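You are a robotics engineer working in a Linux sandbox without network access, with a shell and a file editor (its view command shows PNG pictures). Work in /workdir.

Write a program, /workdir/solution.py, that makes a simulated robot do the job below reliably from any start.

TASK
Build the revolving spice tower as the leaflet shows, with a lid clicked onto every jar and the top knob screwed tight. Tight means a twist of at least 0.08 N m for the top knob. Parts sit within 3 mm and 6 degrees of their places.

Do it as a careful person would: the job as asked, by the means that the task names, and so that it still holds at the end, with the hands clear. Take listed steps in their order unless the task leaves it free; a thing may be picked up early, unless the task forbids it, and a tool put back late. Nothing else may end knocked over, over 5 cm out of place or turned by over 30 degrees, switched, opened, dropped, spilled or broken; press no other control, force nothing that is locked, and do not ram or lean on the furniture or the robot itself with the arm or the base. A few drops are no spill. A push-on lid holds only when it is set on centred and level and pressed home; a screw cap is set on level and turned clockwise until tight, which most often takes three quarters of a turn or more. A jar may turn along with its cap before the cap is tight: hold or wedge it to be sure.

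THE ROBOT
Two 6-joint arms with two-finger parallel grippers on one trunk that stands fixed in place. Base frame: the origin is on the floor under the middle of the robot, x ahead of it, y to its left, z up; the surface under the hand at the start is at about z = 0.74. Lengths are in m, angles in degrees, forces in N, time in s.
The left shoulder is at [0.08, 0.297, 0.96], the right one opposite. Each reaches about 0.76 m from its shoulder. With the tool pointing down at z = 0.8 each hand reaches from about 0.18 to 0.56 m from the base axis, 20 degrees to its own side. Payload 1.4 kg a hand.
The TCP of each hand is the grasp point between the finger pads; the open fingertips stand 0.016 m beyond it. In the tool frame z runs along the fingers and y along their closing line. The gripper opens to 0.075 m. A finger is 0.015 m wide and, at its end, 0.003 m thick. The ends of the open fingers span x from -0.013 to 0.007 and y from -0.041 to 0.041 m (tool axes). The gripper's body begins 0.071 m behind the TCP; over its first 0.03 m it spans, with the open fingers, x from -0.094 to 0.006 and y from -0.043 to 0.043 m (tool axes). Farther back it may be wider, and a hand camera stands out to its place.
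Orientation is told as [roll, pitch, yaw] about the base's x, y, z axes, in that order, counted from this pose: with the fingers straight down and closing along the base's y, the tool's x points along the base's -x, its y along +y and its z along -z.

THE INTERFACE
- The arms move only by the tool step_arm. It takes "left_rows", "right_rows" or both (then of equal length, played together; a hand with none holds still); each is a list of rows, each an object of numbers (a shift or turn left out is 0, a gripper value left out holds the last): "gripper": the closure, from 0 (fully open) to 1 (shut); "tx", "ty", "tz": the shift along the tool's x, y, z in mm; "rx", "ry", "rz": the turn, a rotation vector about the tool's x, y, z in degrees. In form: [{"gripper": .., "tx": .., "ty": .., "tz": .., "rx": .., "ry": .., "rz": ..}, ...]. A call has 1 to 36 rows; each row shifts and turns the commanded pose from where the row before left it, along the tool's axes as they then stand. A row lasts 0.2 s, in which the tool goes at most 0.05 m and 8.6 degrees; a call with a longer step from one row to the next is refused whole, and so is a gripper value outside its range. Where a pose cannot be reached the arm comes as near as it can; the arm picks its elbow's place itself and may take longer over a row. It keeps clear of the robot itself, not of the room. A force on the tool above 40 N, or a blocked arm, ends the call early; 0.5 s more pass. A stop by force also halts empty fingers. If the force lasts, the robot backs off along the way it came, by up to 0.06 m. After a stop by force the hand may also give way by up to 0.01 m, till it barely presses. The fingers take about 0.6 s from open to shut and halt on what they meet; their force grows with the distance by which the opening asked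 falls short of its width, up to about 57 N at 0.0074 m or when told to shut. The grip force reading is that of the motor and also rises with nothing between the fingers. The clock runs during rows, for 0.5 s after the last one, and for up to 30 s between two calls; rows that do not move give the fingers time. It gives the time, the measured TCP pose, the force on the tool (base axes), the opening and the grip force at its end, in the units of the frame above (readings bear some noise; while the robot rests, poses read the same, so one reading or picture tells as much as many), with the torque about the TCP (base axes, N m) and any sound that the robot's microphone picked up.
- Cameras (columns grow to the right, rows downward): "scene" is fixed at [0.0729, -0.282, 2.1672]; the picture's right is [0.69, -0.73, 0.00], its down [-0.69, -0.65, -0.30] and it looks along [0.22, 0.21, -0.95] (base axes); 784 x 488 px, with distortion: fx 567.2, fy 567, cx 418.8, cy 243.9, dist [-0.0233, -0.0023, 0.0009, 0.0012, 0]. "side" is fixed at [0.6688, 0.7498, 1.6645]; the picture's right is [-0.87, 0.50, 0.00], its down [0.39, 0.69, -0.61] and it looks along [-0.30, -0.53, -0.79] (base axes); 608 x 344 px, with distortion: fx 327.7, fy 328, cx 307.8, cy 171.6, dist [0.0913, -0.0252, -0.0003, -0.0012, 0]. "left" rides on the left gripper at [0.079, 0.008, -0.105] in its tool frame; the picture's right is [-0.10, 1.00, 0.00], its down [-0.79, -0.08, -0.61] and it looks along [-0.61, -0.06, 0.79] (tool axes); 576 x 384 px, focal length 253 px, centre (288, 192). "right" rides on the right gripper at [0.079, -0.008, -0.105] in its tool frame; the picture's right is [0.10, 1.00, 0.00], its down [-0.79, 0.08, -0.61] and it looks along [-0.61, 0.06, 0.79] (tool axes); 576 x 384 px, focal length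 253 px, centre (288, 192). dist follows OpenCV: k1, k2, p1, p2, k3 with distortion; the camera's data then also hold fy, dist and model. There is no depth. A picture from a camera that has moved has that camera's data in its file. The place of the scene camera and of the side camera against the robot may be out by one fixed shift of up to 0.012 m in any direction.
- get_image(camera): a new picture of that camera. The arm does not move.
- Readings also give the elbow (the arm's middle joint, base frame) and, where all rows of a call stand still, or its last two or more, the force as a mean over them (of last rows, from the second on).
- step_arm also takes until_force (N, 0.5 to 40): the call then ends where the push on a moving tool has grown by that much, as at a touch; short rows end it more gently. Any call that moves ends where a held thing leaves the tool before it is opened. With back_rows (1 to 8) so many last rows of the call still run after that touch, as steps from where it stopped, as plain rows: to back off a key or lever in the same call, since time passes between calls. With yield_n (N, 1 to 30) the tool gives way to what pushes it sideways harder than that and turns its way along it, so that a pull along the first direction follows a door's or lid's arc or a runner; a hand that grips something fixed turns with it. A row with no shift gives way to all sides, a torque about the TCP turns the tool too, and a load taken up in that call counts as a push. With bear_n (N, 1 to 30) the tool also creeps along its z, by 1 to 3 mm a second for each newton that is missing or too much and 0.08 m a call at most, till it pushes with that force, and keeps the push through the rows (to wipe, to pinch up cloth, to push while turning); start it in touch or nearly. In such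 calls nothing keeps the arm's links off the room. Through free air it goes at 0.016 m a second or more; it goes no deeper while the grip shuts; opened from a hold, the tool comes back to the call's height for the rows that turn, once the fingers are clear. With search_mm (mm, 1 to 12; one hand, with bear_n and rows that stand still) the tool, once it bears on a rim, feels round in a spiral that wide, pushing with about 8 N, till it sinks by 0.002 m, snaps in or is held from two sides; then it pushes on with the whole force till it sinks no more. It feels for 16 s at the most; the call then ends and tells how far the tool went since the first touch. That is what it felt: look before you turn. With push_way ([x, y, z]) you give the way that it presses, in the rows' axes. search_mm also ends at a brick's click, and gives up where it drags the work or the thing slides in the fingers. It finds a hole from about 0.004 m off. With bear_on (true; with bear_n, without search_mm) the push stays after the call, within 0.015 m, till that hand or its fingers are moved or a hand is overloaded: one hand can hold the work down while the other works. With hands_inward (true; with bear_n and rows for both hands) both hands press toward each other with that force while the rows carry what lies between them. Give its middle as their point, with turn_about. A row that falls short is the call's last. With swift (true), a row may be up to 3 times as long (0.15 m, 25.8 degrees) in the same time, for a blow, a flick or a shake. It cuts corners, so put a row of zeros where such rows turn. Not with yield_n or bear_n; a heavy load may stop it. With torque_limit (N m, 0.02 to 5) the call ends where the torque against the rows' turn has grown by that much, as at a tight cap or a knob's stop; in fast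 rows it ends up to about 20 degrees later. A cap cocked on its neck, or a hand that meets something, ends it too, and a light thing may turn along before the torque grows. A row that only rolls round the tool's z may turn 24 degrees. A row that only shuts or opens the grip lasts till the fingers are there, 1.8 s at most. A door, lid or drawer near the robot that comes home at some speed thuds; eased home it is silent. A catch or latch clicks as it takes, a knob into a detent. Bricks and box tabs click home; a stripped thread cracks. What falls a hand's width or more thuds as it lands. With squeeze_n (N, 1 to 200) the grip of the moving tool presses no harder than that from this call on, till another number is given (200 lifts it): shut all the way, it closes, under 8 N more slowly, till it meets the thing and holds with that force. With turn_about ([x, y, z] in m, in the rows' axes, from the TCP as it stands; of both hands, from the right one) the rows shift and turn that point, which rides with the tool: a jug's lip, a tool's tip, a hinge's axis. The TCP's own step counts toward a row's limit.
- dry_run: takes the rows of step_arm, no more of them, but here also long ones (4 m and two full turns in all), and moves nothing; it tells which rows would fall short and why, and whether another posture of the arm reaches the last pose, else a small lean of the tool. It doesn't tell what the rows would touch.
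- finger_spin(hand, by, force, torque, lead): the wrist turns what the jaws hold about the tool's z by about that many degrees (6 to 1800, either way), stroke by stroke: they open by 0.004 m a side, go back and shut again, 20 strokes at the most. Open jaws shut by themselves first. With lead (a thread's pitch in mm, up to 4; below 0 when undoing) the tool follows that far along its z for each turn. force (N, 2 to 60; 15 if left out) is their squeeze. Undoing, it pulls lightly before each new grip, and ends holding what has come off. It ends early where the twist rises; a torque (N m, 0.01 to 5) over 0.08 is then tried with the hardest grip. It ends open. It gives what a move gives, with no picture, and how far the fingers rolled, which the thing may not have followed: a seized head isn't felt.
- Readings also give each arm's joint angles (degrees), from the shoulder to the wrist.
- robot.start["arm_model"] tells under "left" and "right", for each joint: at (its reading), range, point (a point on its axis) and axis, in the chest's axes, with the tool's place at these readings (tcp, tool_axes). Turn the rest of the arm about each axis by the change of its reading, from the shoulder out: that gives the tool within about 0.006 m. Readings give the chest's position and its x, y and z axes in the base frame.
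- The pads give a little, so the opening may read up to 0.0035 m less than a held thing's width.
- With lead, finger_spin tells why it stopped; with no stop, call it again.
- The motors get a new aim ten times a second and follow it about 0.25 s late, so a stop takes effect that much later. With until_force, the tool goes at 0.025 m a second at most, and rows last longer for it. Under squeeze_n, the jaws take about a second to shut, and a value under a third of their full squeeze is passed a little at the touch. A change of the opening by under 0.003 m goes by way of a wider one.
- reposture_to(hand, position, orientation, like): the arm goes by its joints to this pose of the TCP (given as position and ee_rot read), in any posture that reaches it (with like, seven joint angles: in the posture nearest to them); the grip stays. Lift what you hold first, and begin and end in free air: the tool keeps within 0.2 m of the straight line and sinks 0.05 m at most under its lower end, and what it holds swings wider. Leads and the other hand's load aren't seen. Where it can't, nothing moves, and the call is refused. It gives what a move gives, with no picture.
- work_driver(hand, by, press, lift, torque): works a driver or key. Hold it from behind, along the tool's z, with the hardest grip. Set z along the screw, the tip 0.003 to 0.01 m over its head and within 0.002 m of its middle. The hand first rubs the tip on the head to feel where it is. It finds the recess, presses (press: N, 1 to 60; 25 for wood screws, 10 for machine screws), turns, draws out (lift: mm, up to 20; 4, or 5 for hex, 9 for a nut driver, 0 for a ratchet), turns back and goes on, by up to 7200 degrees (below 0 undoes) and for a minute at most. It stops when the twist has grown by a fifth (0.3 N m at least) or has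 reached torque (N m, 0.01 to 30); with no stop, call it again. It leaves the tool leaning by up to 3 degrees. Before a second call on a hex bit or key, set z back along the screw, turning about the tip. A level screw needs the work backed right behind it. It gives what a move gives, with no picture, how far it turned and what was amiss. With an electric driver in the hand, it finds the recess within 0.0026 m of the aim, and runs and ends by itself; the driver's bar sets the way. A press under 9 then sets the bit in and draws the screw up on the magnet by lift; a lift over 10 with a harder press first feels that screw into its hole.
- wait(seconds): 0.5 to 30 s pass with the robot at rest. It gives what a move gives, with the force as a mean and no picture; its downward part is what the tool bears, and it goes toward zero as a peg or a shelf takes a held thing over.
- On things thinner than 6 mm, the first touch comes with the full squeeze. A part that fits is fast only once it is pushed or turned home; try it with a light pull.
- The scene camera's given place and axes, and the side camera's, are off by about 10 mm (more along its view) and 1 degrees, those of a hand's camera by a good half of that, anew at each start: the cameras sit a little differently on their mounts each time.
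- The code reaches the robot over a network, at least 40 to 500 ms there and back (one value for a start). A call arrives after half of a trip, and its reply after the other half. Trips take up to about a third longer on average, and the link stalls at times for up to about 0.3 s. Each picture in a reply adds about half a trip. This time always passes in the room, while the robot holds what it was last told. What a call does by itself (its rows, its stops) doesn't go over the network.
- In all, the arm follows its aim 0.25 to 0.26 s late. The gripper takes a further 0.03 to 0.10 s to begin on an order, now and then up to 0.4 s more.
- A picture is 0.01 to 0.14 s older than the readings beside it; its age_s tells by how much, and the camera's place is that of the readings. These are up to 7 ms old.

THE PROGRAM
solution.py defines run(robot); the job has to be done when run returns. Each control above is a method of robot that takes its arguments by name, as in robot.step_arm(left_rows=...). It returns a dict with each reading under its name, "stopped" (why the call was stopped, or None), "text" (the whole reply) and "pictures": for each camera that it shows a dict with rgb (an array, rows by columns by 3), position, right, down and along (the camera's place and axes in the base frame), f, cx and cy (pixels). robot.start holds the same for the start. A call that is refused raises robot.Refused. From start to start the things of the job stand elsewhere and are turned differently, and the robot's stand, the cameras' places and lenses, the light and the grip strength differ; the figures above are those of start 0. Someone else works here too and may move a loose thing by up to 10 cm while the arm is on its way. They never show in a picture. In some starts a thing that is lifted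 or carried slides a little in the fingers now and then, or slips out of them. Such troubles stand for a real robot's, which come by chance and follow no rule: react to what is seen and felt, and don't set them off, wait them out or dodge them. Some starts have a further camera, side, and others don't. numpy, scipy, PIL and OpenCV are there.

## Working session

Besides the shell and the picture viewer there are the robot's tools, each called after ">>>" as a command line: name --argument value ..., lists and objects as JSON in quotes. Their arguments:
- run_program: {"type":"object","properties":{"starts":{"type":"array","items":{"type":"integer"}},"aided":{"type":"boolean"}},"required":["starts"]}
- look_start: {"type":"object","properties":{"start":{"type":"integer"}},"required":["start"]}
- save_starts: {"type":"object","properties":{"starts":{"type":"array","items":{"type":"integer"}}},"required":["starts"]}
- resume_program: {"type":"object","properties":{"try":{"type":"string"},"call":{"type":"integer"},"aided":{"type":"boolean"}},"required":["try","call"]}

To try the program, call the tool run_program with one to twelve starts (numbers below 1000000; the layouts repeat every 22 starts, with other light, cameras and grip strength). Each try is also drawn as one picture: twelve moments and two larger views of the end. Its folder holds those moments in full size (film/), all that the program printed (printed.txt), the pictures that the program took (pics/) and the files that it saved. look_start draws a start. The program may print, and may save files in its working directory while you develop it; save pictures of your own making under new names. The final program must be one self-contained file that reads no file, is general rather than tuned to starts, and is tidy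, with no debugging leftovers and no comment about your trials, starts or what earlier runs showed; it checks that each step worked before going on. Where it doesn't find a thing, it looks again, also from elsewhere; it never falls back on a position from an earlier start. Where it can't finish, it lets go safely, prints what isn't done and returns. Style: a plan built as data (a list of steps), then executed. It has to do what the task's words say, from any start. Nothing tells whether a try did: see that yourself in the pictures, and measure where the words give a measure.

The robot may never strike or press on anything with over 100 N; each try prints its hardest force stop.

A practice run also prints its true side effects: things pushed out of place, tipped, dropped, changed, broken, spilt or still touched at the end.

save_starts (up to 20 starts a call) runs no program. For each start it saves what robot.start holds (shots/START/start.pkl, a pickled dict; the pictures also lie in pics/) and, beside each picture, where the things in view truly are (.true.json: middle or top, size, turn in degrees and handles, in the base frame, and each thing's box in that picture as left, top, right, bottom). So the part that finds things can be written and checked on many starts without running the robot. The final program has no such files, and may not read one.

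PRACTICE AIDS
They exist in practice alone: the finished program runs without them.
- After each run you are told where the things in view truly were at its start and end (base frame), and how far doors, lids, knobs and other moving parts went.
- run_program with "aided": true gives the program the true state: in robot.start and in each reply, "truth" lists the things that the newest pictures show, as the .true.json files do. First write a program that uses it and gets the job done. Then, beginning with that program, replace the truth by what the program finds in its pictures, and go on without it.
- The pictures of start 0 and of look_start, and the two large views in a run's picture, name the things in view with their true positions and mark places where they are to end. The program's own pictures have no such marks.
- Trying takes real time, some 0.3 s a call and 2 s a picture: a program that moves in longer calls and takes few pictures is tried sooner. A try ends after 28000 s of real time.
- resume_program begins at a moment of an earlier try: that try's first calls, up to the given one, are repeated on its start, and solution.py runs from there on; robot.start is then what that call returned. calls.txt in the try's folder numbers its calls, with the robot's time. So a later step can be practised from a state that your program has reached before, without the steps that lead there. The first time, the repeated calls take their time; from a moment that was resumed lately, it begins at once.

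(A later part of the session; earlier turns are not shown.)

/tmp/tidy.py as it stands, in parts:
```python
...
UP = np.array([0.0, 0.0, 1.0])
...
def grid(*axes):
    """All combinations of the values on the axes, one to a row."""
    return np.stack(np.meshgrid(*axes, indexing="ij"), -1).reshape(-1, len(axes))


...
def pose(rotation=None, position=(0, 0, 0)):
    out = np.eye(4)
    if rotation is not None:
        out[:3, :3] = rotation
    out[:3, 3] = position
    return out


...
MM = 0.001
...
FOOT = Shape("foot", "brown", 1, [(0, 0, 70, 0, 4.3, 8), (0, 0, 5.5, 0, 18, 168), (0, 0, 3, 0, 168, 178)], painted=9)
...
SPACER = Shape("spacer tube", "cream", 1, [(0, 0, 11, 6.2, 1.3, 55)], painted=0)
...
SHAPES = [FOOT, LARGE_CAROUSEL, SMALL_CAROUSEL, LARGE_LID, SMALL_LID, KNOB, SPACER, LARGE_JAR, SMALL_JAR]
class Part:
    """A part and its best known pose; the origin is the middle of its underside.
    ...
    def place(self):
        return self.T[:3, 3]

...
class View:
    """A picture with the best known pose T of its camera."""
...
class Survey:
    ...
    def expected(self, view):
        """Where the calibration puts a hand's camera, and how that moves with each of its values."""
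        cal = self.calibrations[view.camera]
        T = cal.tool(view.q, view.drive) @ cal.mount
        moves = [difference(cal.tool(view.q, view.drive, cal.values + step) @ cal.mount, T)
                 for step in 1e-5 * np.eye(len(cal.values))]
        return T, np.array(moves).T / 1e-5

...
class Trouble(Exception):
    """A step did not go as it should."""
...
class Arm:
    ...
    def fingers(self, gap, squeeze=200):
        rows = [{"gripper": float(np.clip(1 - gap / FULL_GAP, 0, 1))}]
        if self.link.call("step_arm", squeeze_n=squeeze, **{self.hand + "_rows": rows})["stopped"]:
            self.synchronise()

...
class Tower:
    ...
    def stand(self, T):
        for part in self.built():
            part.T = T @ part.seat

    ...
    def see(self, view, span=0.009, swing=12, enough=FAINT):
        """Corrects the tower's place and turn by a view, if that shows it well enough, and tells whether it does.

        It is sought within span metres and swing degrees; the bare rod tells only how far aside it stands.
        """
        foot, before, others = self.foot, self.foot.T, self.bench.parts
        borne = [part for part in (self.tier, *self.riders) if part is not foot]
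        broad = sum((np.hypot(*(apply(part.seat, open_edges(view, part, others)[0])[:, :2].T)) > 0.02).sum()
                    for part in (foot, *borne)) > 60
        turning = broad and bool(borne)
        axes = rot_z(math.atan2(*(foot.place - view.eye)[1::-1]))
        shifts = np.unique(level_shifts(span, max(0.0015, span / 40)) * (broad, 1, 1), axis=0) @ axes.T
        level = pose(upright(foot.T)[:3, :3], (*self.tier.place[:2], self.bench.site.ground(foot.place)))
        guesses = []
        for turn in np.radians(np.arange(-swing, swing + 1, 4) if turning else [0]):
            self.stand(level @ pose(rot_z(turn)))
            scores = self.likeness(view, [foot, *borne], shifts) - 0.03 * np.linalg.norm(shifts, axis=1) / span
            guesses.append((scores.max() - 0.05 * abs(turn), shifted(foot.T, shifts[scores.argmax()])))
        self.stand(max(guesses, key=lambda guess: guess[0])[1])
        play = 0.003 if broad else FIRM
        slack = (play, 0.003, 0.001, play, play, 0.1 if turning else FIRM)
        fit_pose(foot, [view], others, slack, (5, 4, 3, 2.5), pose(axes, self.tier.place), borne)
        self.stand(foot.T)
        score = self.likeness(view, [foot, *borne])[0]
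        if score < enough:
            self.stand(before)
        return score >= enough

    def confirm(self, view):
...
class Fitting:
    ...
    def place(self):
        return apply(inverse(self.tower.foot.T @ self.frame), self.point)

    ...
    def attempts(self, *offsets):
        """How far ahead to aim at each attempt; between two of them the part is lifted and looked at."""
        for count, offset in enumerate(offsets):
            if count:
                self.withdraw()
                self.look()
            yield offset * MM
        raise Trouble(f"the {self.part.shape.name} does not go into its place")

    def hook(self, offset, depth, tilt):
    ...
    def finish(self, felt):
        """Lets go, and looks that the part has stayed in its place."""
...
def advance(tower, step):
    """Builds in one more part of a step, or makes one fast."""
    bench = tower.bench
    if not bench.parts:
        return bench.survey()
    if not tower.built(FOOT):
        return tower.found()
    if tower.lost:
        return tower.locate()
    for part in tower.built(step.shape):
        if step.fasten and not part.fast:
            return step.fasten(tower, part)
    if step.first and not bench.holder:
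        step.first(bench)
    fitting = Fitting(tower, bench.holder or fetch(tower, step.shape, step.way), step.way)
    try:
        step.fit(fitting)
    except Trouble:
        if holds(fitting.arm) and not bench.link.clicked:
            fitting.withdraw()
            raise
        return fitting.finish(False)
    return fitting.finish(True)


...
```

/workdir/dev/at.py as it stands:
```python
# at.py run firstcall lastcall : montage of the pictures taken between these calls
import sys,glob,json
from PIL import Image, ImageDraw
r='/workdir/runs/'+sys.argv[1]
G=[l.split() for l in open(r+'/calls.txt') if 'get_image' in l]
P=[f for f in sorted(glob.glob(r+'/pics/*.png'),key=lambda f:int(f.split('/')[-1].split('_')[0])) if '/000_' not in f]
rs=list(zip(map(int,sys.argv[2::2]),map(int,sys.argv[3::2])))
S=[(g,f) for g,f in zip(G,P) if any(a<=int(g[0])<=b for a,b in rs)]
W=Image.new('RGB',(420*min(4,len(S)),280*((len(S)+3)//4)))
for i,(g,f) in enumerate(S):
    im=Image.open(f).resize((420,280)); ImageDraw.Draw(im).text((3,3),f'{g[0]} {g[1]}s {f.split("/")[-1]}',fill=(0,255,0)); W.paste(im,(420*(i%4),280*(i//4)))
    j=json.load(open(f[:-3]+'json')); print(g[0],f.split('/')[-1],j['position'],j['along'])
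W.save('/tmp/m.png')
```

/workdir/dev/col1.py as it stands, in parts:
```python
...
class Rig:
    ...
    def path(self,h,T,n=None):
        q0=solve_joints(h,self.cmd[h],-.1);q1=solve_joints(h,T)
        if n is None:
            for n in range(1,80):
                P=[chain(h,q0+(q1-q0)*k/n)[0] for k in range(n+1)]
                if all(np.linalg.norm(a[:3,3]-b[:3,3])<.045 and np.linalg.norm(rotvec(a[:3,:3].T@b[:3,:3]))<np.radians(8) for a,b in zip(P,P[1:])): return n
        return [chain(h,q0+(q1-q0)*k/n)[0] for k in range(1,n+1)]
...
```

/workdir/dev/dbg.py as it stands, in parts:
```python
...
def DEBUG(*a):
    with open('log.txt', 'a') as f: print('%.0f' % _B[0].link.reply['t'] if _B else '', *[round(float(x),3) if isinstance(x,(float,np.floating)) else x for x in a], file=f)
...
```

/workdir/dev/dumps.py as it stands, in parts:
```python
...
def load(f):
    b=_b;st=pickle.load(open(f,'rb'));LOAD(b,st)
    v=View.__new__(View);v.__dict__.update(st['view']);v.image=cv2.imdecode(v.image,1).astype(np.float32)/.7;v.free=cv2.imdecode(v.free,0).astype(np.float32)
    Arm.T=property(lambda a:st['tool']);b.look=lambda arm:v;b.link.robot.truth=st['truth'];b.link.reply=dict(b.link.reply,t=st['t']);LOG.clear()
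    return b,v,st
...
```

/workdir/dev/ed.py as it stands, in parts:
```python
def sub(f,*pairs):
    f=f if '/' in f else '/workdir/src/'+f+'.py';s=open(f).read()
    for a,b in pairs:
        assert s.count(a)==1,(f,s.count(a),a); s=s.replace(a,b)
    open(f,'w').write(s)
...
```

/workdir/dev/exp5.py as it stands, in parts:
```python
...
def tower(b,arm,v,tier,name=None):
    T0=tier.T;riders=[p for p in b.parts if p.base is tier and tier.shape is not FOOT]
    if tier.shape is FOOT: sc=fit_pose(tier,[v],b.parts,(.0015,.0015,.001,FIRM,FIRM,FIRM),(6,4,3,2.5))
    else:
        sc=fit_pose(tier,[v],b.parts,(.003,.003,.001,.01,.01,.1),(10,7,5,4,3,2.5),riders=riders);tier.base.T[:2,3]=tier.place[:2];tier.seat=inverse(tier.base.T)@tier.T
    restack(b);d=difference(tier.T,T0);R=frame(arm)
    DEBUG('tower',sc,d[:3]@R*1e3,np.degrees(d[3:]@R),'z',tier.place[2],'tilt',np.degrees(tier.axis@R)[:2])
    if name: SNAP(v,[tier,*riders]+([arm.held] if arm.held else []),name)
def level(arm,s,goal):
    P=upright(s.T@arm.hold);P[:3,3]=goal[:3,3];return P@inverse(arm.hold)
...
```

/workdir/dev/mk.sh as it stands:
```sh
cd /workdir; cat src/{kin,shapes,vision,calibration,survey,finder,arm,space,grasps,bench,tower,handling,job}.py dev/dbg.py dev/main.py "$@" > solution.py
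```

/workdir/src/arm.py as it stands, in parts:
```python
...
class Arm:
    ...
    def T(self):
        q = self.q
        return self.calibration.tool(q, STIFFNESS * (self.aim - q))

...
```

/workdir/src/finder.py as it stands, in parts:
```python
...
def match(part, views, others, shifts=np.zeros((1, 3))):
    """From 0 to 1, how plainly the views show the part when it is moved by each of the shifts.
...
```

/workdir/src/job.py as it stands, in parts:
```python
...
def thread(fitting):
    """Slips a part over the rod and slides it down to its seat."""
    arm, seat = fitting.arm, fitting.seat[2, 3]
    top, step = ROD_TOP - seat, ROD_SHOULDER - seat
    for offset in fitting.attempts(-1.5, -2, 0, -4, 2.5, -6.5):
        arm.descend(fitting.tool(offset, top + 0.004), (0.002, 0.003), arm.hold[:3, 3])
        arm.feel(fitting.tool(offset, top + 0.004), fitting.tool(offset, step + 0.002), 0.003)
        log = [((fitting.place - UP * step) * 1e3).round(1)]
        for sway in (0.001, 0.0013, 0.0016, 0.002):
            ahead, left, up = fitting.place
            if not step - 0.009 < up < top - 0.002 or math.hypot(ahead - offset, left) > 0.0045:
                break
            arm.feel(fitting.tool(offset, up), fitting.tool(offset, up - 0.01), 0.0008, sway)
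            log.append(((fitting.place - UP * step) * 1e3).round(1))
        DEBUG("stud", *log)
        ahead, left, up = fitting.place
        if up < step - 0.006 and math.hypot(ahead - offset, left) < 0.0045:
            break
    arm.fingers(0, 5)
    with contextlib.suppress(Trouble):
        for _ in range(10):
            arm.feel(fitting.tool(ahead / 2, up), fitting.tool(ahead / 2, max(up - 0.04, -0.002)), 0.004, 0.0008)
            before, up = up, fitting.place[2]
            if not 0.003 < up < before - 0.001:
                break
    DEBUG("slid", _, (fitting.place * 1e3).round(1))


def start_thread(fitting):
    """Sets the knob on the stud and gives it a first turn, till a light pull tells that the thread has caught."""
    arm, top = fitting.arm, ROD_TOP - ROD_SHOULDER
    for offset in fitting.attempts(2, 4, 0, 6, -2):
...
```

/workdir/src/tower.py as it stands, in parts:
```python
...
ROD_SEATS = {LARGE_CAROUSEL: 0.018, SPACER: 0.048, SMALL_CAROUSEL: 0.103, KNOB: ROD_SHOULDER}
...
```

View /tmp/m.png

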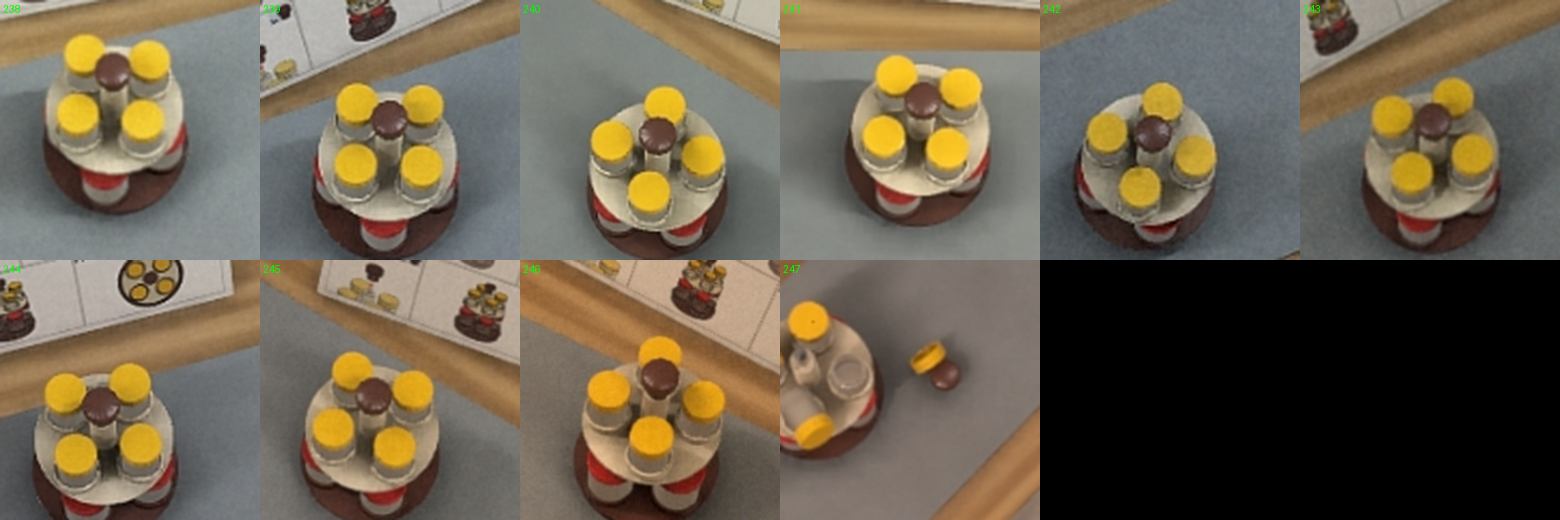

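```bash
cd /workdir; ls runs/035_start234 runs/035_start234/film; python3 - <<'E'
import glob,json
r='/workdir/runs/035_start234'
G=[l.split() for l in open(r+'/calls.txt') if 'get_image' in l]
P=[f for f in sorted(glob.glob(r+'/pics/*.png'),key=lambda f:int(f.split('/')[-1].split('_')[0])) if '/000_' not in f]
print(' '.join(f"{g[0]}:{f.split('_')[-1][0]}" for g,f in zip(G,P)))
E
```

```text
runs/035_start234:
calls.txt
film
film.png
pics
printed.txt
solution.py

runs/035_start234/film:
00_0s.png
01_46s.png
02_171s.png
03_270s.png
04_429s.png
05_790s.png
06_911s.png
07_1215s.png
08_1393s.png
09_1719s.png
10_2350s.png
11_2410s.png
5:s 7:l 9:l 11:l 13:l 15:l 17:l 19:l 21:l 25:r 27:r 29:r 31:r 33:r 35:r 37:r 39:r 45:r 49:r 51:r 64:r 68:r 72:r 74:r 83:r 86:r 93:r 96:r 100:r 102:r 111:r 114:r 121:r 126:l 130:l 132:l 141:l 144:l 148:l 150:l 156:l 161:r 168:r 171:r 178:r 181:r 185:r 187:r 196:r 199:r 203:r 205:r 215:r 218:r 225:r 228:r 232:r 234:r 244:r 249:l 252:l 254:l 256:l 259:s 262:l 266:l 268:l 274:l 279:r 286:r 289:r 293:r 295:r 306:r 309:r 313:r 315:r 321:r 327:l 331:l 343:l 349:l 352:l 356:l 365:l 371:l 374:l 376:l 378:l 381:s 392:l 394:l 396:l 399:s 410:l 412:l 414:l 417:s 420:r 427:r 430:r 437:r 442:l 445:l 454:l 456:l 469:l 483:l 496:l 510:l 519:l 533:l 547:l 562:l 568:l 571:l 573:l 575:l 578:s 581:l 584:l 588:l 590:l 596:l 599:l 605:l 607:l 618:l 622:s 626:r 630:r 631:s 633:r 649:r 653:r 657:r 658:s 660:r 671:r 675:r 679:r 681:r 690:r 693:r 700:r 703:r 707:r 709:r 718:r 721:r 728:r 731:r 735:r 737:r 746:r 749:r 752:r 758:r 760:r 766:r 769:r 776:r 779:r 785:r 787:r 796:r 799:r 803:r 805:r 816:r 819:r 826:r 829:r 833:r 835:r 846:r 849:r 856:r 859:r 865:r 867:r 878:r 881:r 888:r 891:r 895:r 897:r 907:r 910:r 914:r 916:r 928:r 946:r 963:r 966:r 1104:s
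```

```bash
cd /workdir; python3 dev/at.py 035_start234 327 374 442 571 >/dev/null
```

```text
(no output)
```

View /tmp/m.png

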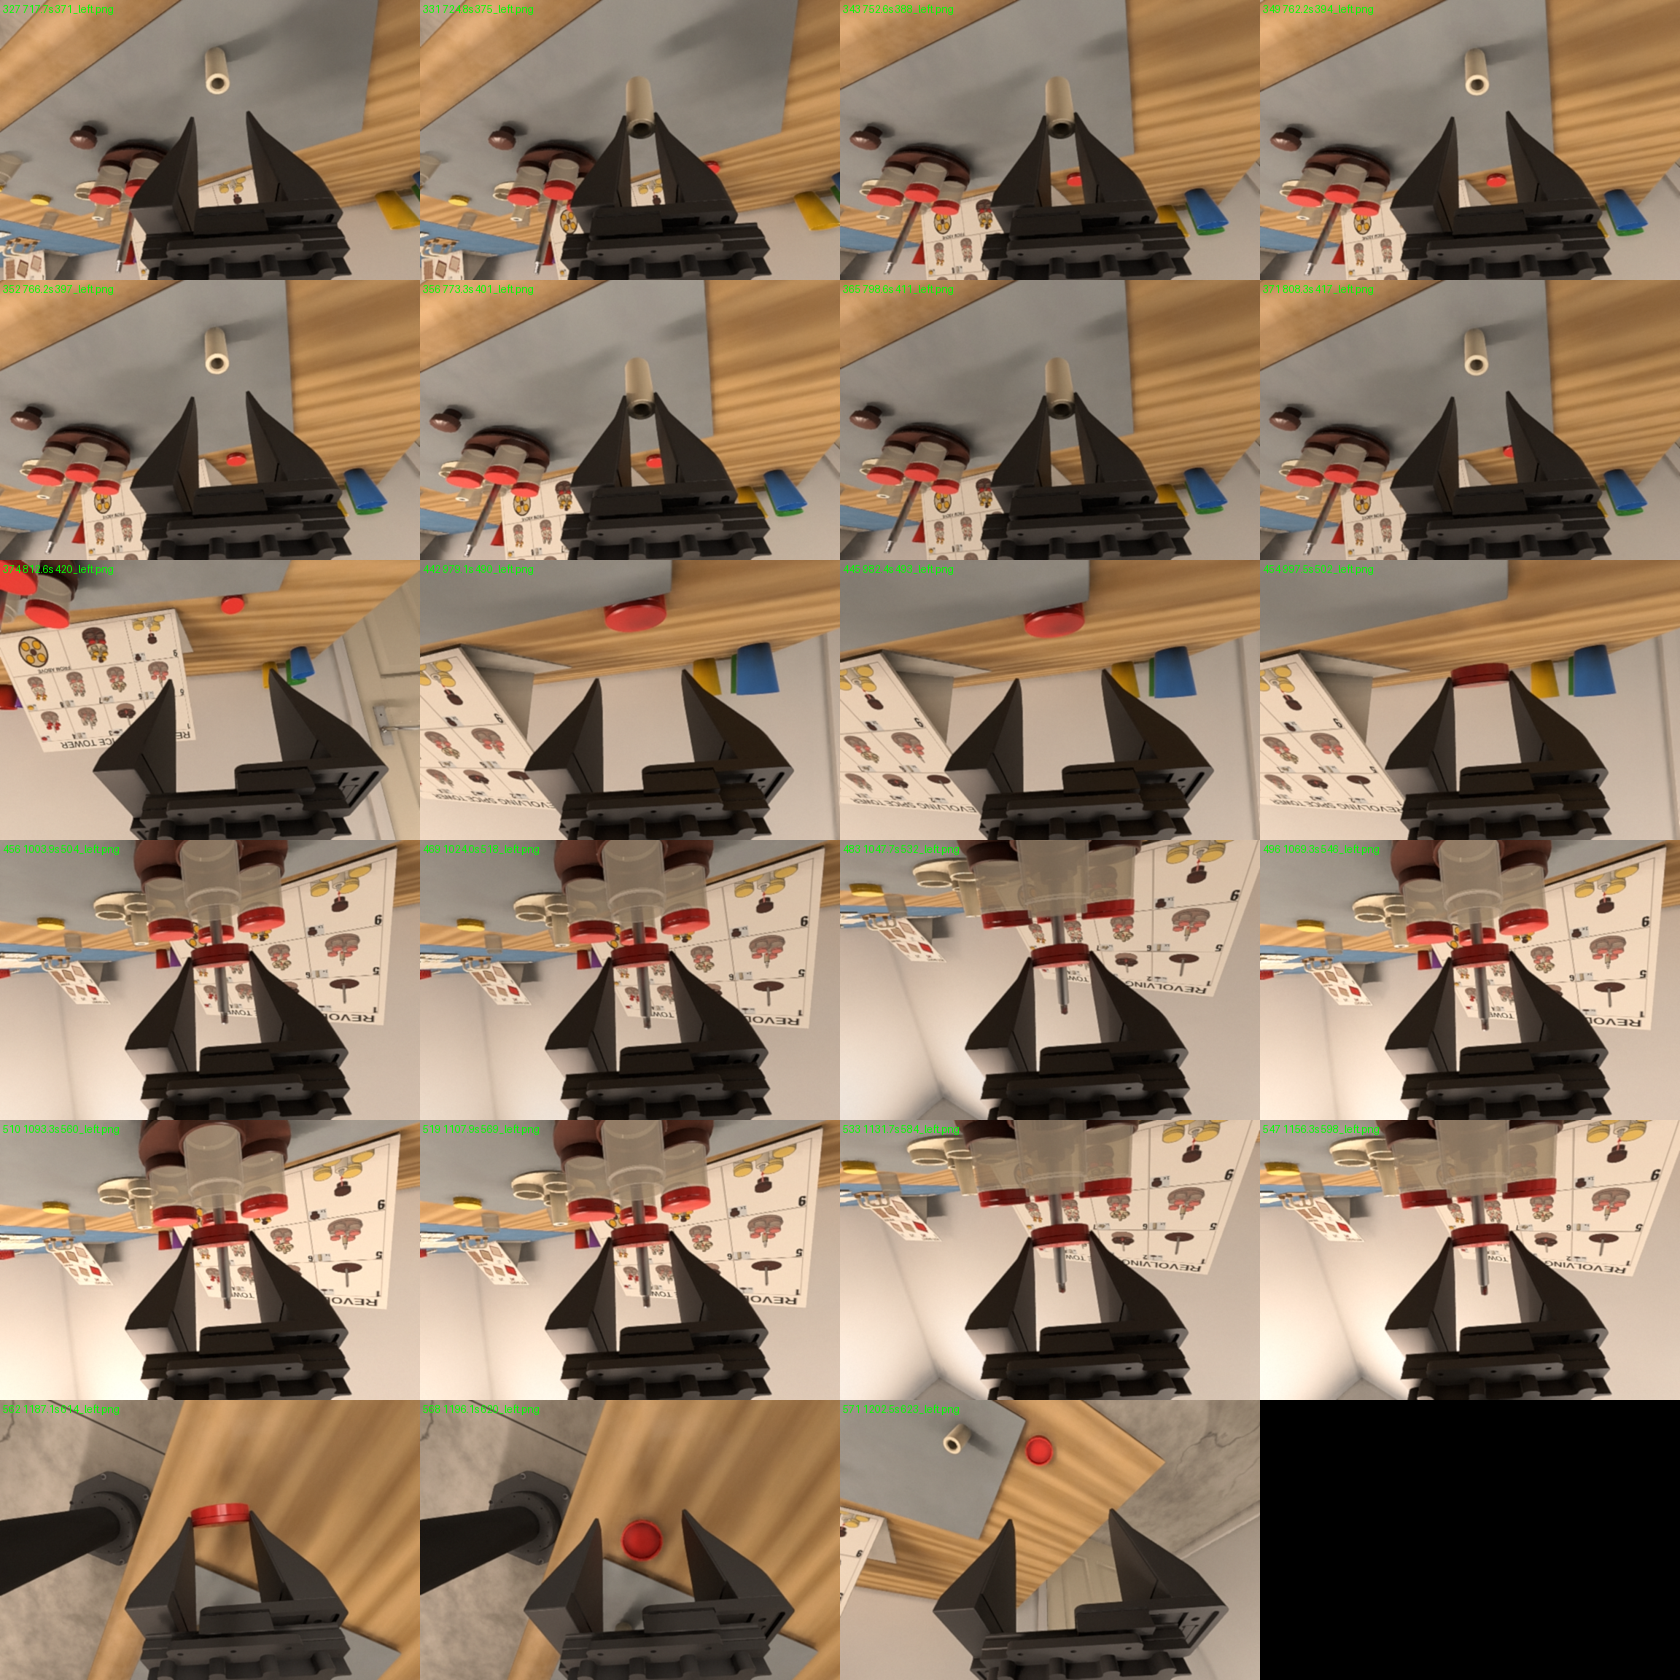

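```bash
cd /workdir; grep -n -B6 -A14 "slid 0 \[ 17.1" runs/029_start183/log.txt | cut -c1-200; grep -h " shown " runs/*/log.txt | sort -k3 | uniq -c -f2; ls runs/029_start183/*.pkl | tr '\n' ' ' | sed 's#runs/029_start183/##g' | cut -c1-2500
```

```text
155-584 grip 19.7 22.0
156-587 held 0.693 [-0.   0.5  0. ] 
157-593 held 0.652 [ 0.3 -0.1  0. ] 
158-593 rod 0.381 [-0.2 -0.  -0.1 -0. ]
159-596 descend [[-0.5, 1.1, -0.8]]
160-605 stud [-1.8  0.4  1.3] [ 0.2 -0.  -7. ] [ -0.1  -1.  -17.1]
161:610 slid 0 [ 17.1   1.  102.9]
162-614 rod 0.219 [-0.  -1.5  0.   0. ]
163-614 placed spacer tube 0.0 True
164-614 FORGET spacer tube [0.53 0.04 0.8 ]
165-614 TROUBLE the spacer tube has not stayed in its place ['finish', 'check']
166-614 === saved p10_ call 289
167-633 === saved search0633 call 299
168-633 search 4 [] ['spacer tube']
169-633 TROUBLE a spacer tube is not to be seen ['fetch', 'lay_ready']
170-633 === saved p10_ call 299
171-702 === saved search0702 call 338
172-702 search 17 [] ['spacer tube']
173-702 TROUBLE a spacer tube is not to be seen ['fetch', 'lay_ready']
174-702 === saved p10_ call 338
175-772 === saved search0772 call 377
      2 1051 shown True
d0103_loose.pkl d0110_held.pkl d0116_held.pkl d0116_tower.pkl d0149_tower.pkl d0157_loose.pkl d0164_held.pkl d0170_held.pkl d0170_tower.pkl d0185_tower.pkl d0193_tower.pkl d0207_tower.pkl d0215_loose.pkl d0222_held.pkl d0226_held.pkl d0226_tower.pkl d0242_tower.pkl d0249_tower.pkl d0262_tower.pkl d0282_loose.pkl d0290_held.pkl d0295_held.pkl d0295_tower.pkl d0310_tower.pkl d0318_tower.pkl d0334_tower.pkl d0341_loose.pkl d0348_held.pkl d0353_held.pkl d0353_tower.pkl d0369_tower.pkl d0376_loose.pkl d0382_held.pkl d0386_held.pkl d0386_tower.pkl d0403_tower.pkl d0418_loose.pkl d0424_held.pkl d0429_held.pkl d0429_tower.pkl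 d0447_tower.pkl d0454_tower.pkl d0469_tower.pkl d0478_loose.pkl d0485_held.pkl d0491_held.pkl d0491_tower.pkl d0508_tower.pkl d0515_tower.pkl d0531_tower.pkl d0541_loose.pkl d0547_held.pkl d0552_held.pkl d0552_tower.pkl d0570_tower.pkl d0580_loose.pkl d0587_held.pkl d0593_held.pkl d0593_tower.pkl d0614_tower.pkl lag.pkl p01.pkl p02.pkl p03.pkl p04.pkl p05.pkl p06.pkl p07.pkl p08.pkl p09.pkl p10.pkl p10_.pkl search0633.pkl search0702.pkl search0772.pkl search0843.pkl search0913.pkl search0982.pkl search1051.pkl search1120.pkl 
```

```bash
cd /workdir; cat dev/ed.py; cat > /tmp/e.py <<'E'
import sys; sys.path[:0]=['/workdir/dev']
from ed import *
E
cat src/{kin,shapes,vision,calibration,survey,finder,arm,space,grasps,bench,tower,handling,job}.py dev/dbg.py > /tmp/devb.py
cat > /tmp/t.py <<'E'
import os; os.chdir('/tmp')
exec(open('/tmp/devb.py').read())
for name in ('search0633','search0702'):
    st=pickle.load(open(f'/workdir/runs/029_start183/{name}.pkl','rb'))
    parts=[]
    for n,d in st['parts']:
        p=Part([s for s in SHAPES if s.name==n][0],None);p.__dict__.update(d);parts.append(p)
    foot=[p for p in parts if p.shape is FOOT][0]
    sp=Part(SPACER,foot.T@pose(None,UP*ROD_SEATS[SPACER]));parts.append(sp)
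    shifts = grid([-1, 0, 1], [-1, 0, 1], range(-2, 5)) * MM
    for v in st['views']:
        w=View.__new__(View);w.__dict__.update(v);w.image=w.image.astype(np.float32);w.free=w.free.astype(np.float32)
        print(w.camera,round(float(match(sp,[w],parts,shifts).max()),2),end='; ')
    print()
E
python3 /tmp/t.py; sed -n 1,60p src/finder.py
```

```text
def sub(f,*pairs):
    f=f if '/' in f else '/workdir/src/'+f+'.py';s=open(f).read()
    for a,b in pairs:
        assert s.count(a)==1,(f,s.count(a),a); s=s.replace(a,b)
    open(f,'w').write(s)
def span(f,a,b,new):
    f=f if '/' in f else '/workdir/src/'+f+'.py';s=open(f).read();assert s.count(a)==1,(f,s.count(a),a);i=s.index(a);j=s.index(b,i+1) if b else len(s)
    open(f,'w').write(s[:i]+new+s[j:])
left 0.78; left 0.8; left 0.8; scene 0.79; 
left 0.0; left 0.0; left 0.0; left 0.83; left 0.72; left 0.0; left 0.57; left 0.77; right 0.0; right 0.0; right 0.0; right 0.79; right 0.71; right 0.0; right 0.0; right 0.77; scene 0.79; 

# ---------------------------------------------------------------- finding the parts

LEAFLET_HALF, LEAFLET_PROFILE = 0.22, ((-0.005, 0), (0.13, 0.28), (0.22, 0))
FAINT, PLAIN, CERTAIN = 0.36, 0.45, 0.72
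SEARCH_ORDER = [(LARGE_LID,), (SMALL_LID,), (FOOT, LARGE_CAROUSEL), (SMALL_CAROUSEL,), (KNOB,),
                (SMALL_JAR, LARGE_JAR, SPACER)]


class Site:
    """The table, the mat on it and the leaflet that stands behind the mat."""

    def __init__(self, overhead, mat):
        self.mat = mat
        self.middle = mat.T[:3, 3]
        self.xs = self.middle[0] + np.arange(-0.3, 0.37, 0.004)
        self.ys = self.middle[1] + np.arange(-0.63, 0.63, 0.004)
        self.floor = grid(self.xs, self.ys, [TABLE_Z]).reshape(len(self.xs), len(self.ys), 3)
        uv = overhead.project(self.floor)
        colours, shown = sample(overhead.image, uv), overhead.shows(uv)
        wood = self.opened((warmth(colours) > 0.25) & shown, 3)
        self.front = self.near_edge(wood)
        bare = ~wood & shown
        self.leaflet = self.tent(bare & (self.floor[..., 0] > self.middle[0]) & (mat.depth(self.floor) < -0.01)
                                 & (np.abs(self.floor[..., 1] - self.middle[1]) < 0.4))
        self.floor[..., 2] = self.ground(self.floor)

    @staticmethod
    def opened(mask, size):
        return cv2.morphologyEx(mask.astype(np.uint8), cv2.MORPH_OPEN, np.ones((size, size))) > 0

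    def near_edge(self, mask):
        """The two ends of the straight side that a patch on the table turns to the robot."""
        points = np.array([(self.xs[column.argmax()], y) for column, y in zip(mask.T, self.ys) if column.any()])
        lines = zip(points[::3], points[len(points) // 3::3])
        x, y = points[max((np.abs((points - a) @ (unit(b - a)[::-1] * (1, -1))) < 0.006 for a, b in lines), key=sum)].T
        return np.stack([np.polyval(np.polyfit(y, x, 1), y[[0, -1]]), y[[0, -1]]], 1)

    def tent(self, pale):
        """The leaflet's frame: x runs backward from the middle of its lower edge."""
        patches = cv2.findContours(np.uint8(self.opened(pale, 3)), cv2.RETR_EXTERNAL, cv2.CHAIN_APPROX_SIMPLE)[0]
        if not patches or cv2.contourArea(paper := max(patches, key=cv2.contourArea)) < 500:
            return pose(None, (*self.middle[:2] + (0.19, 0), TABLE_Z))
        a, b = self.near_edge(cv2.fillConvexPoly(np.zeros(pale.shape, np.uint8), cv2.convexHull(paper), 1))
        return pose(rot_z(math.atan2(a[0] - b[0], b[1] - a[1])), (*(a + b) / 2, TABLE_Z))

    def cover_leaflet(self, view):
        across = np.linspace(-LEAFLET_HALF, LEAFLET_HALF, 9)
        corners = apply(self.leaflet, [(x, y, z) for x, z in LEAFLET_PROFILE for y in across])
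        ahead = (corners - view.eye) @ view.T[:3, 2] > 0.02
        if ahead.sum() > 2:
            view.cover(corners[ahead])

    def ground(self, points):
        return np.where(self.mat.depth(points) > 0, MAT_Z, TABLE_Z)

    def behind_front(self, points):
        (x0, y0), (x1, y1) = self.front
        return points[..., 0] - x0 - (points[..., 1] - y0) * (x1 - x0) / (y1 - y0)
```

```bash
cd /workdir; cat > /tmp/e.py <<'E'
import sys; sys.path[:0]=['/workdir/dev']
from ed import *
sub('tower',
("""        It is sought within span metres and swing degrees; the bare rod tells only how far aside it stands.
""","""        It is sought within span metres and swing degrees. The bare rod tells only how far aside it stands, and
        as it is easily mistaken for lines behind it, it is believed only close to where it is expected.
"""),
("""        if score < enough:
            self.stand(before)
        return score >= enough
""","""        shown = score >= enough and (broad or np.linalg.norm(foot.place[:2] - level[:2, 3]) < 0.0028)
        if not shown:
            self.stand(before)
        return shown
"""))
sub('job',
("""            yield offset * MM
        raise""","""            yield offset * MM
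        self.tower.confirmed = False
        raise"""),
("""    DEBUG("slid", _, (fitting.place * 1e3).round(1))
""","""    DEBUG("slid", _, (fitting.place * 1e3).round(1))
    if abs(fitting.place[1]) > 0.008:
        fitting.tower.lost = True
        arm.fingers(0)
        raise Trouble(f"the {fitting.part.shape.name} has gone down beside the rod")
"""),
("""    return fitting.finish(True)
""","""    return fitting.finish(np.linalg.norm(fitting.place) < 0.016)
"""))
E
python3 /tmp/e.py; bash dev/mk.sh; (timeout 300 python3 dev/fake.py 031_start173 p01 | tail -12); python3 dev/tidy.py; diff solution.py old/solution_tidy035.py
```

```text
1491 twist 0.0
1509 twist 0.0
1526 twist 0.0
1544 twist 0.0
1562 twist 0.0
1579 twist 0.4
1591 review 0.8
1591 review 0.8
1591 review 0.8
1591 review 0.8
1591 END
 real 39.21432566642761
unused in in_sight view
long lines []
2632 lines
1981,1982c1981
<         It is sought within span metres and swing degrees. The bare rod tells only how far aside it stands, and
<         as it is easily mistaken for lines behind it, it is believed only close to where it is expected.
---
>         It is sought within span metres and swing degrees; the bare rod tells only how far aside it stands.
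2003,2004c2002
<         shown = score >= enough and (broad or np.linalg.norm(foot.place[:2] - level[:2, 3]) < 0.0028)
<         if not shown:
---
>         if score < enough:
2006c2004
<         return shown
---
>         return score >= enough
2359d2356
<         self.tower.confirmed = False
2449,2452d2445
<     if abs(fitting.place[1]) > 0.008:
<         fitting.tower.lost = True
<         arm.fingers(0)
<         raise Trouble(f"the {fitting.part.shape.name} has gone down beside the rod")
2582c2575
<     return fitting.finish(np.linalg.norm(fitting.place) < 0.016)
---
>     return fitting.finish(True)
```

```bash
cd /workdir; cp solution.py old/solution_tidy038.py; cp -r src old/src038
```

```text
(no output)
```

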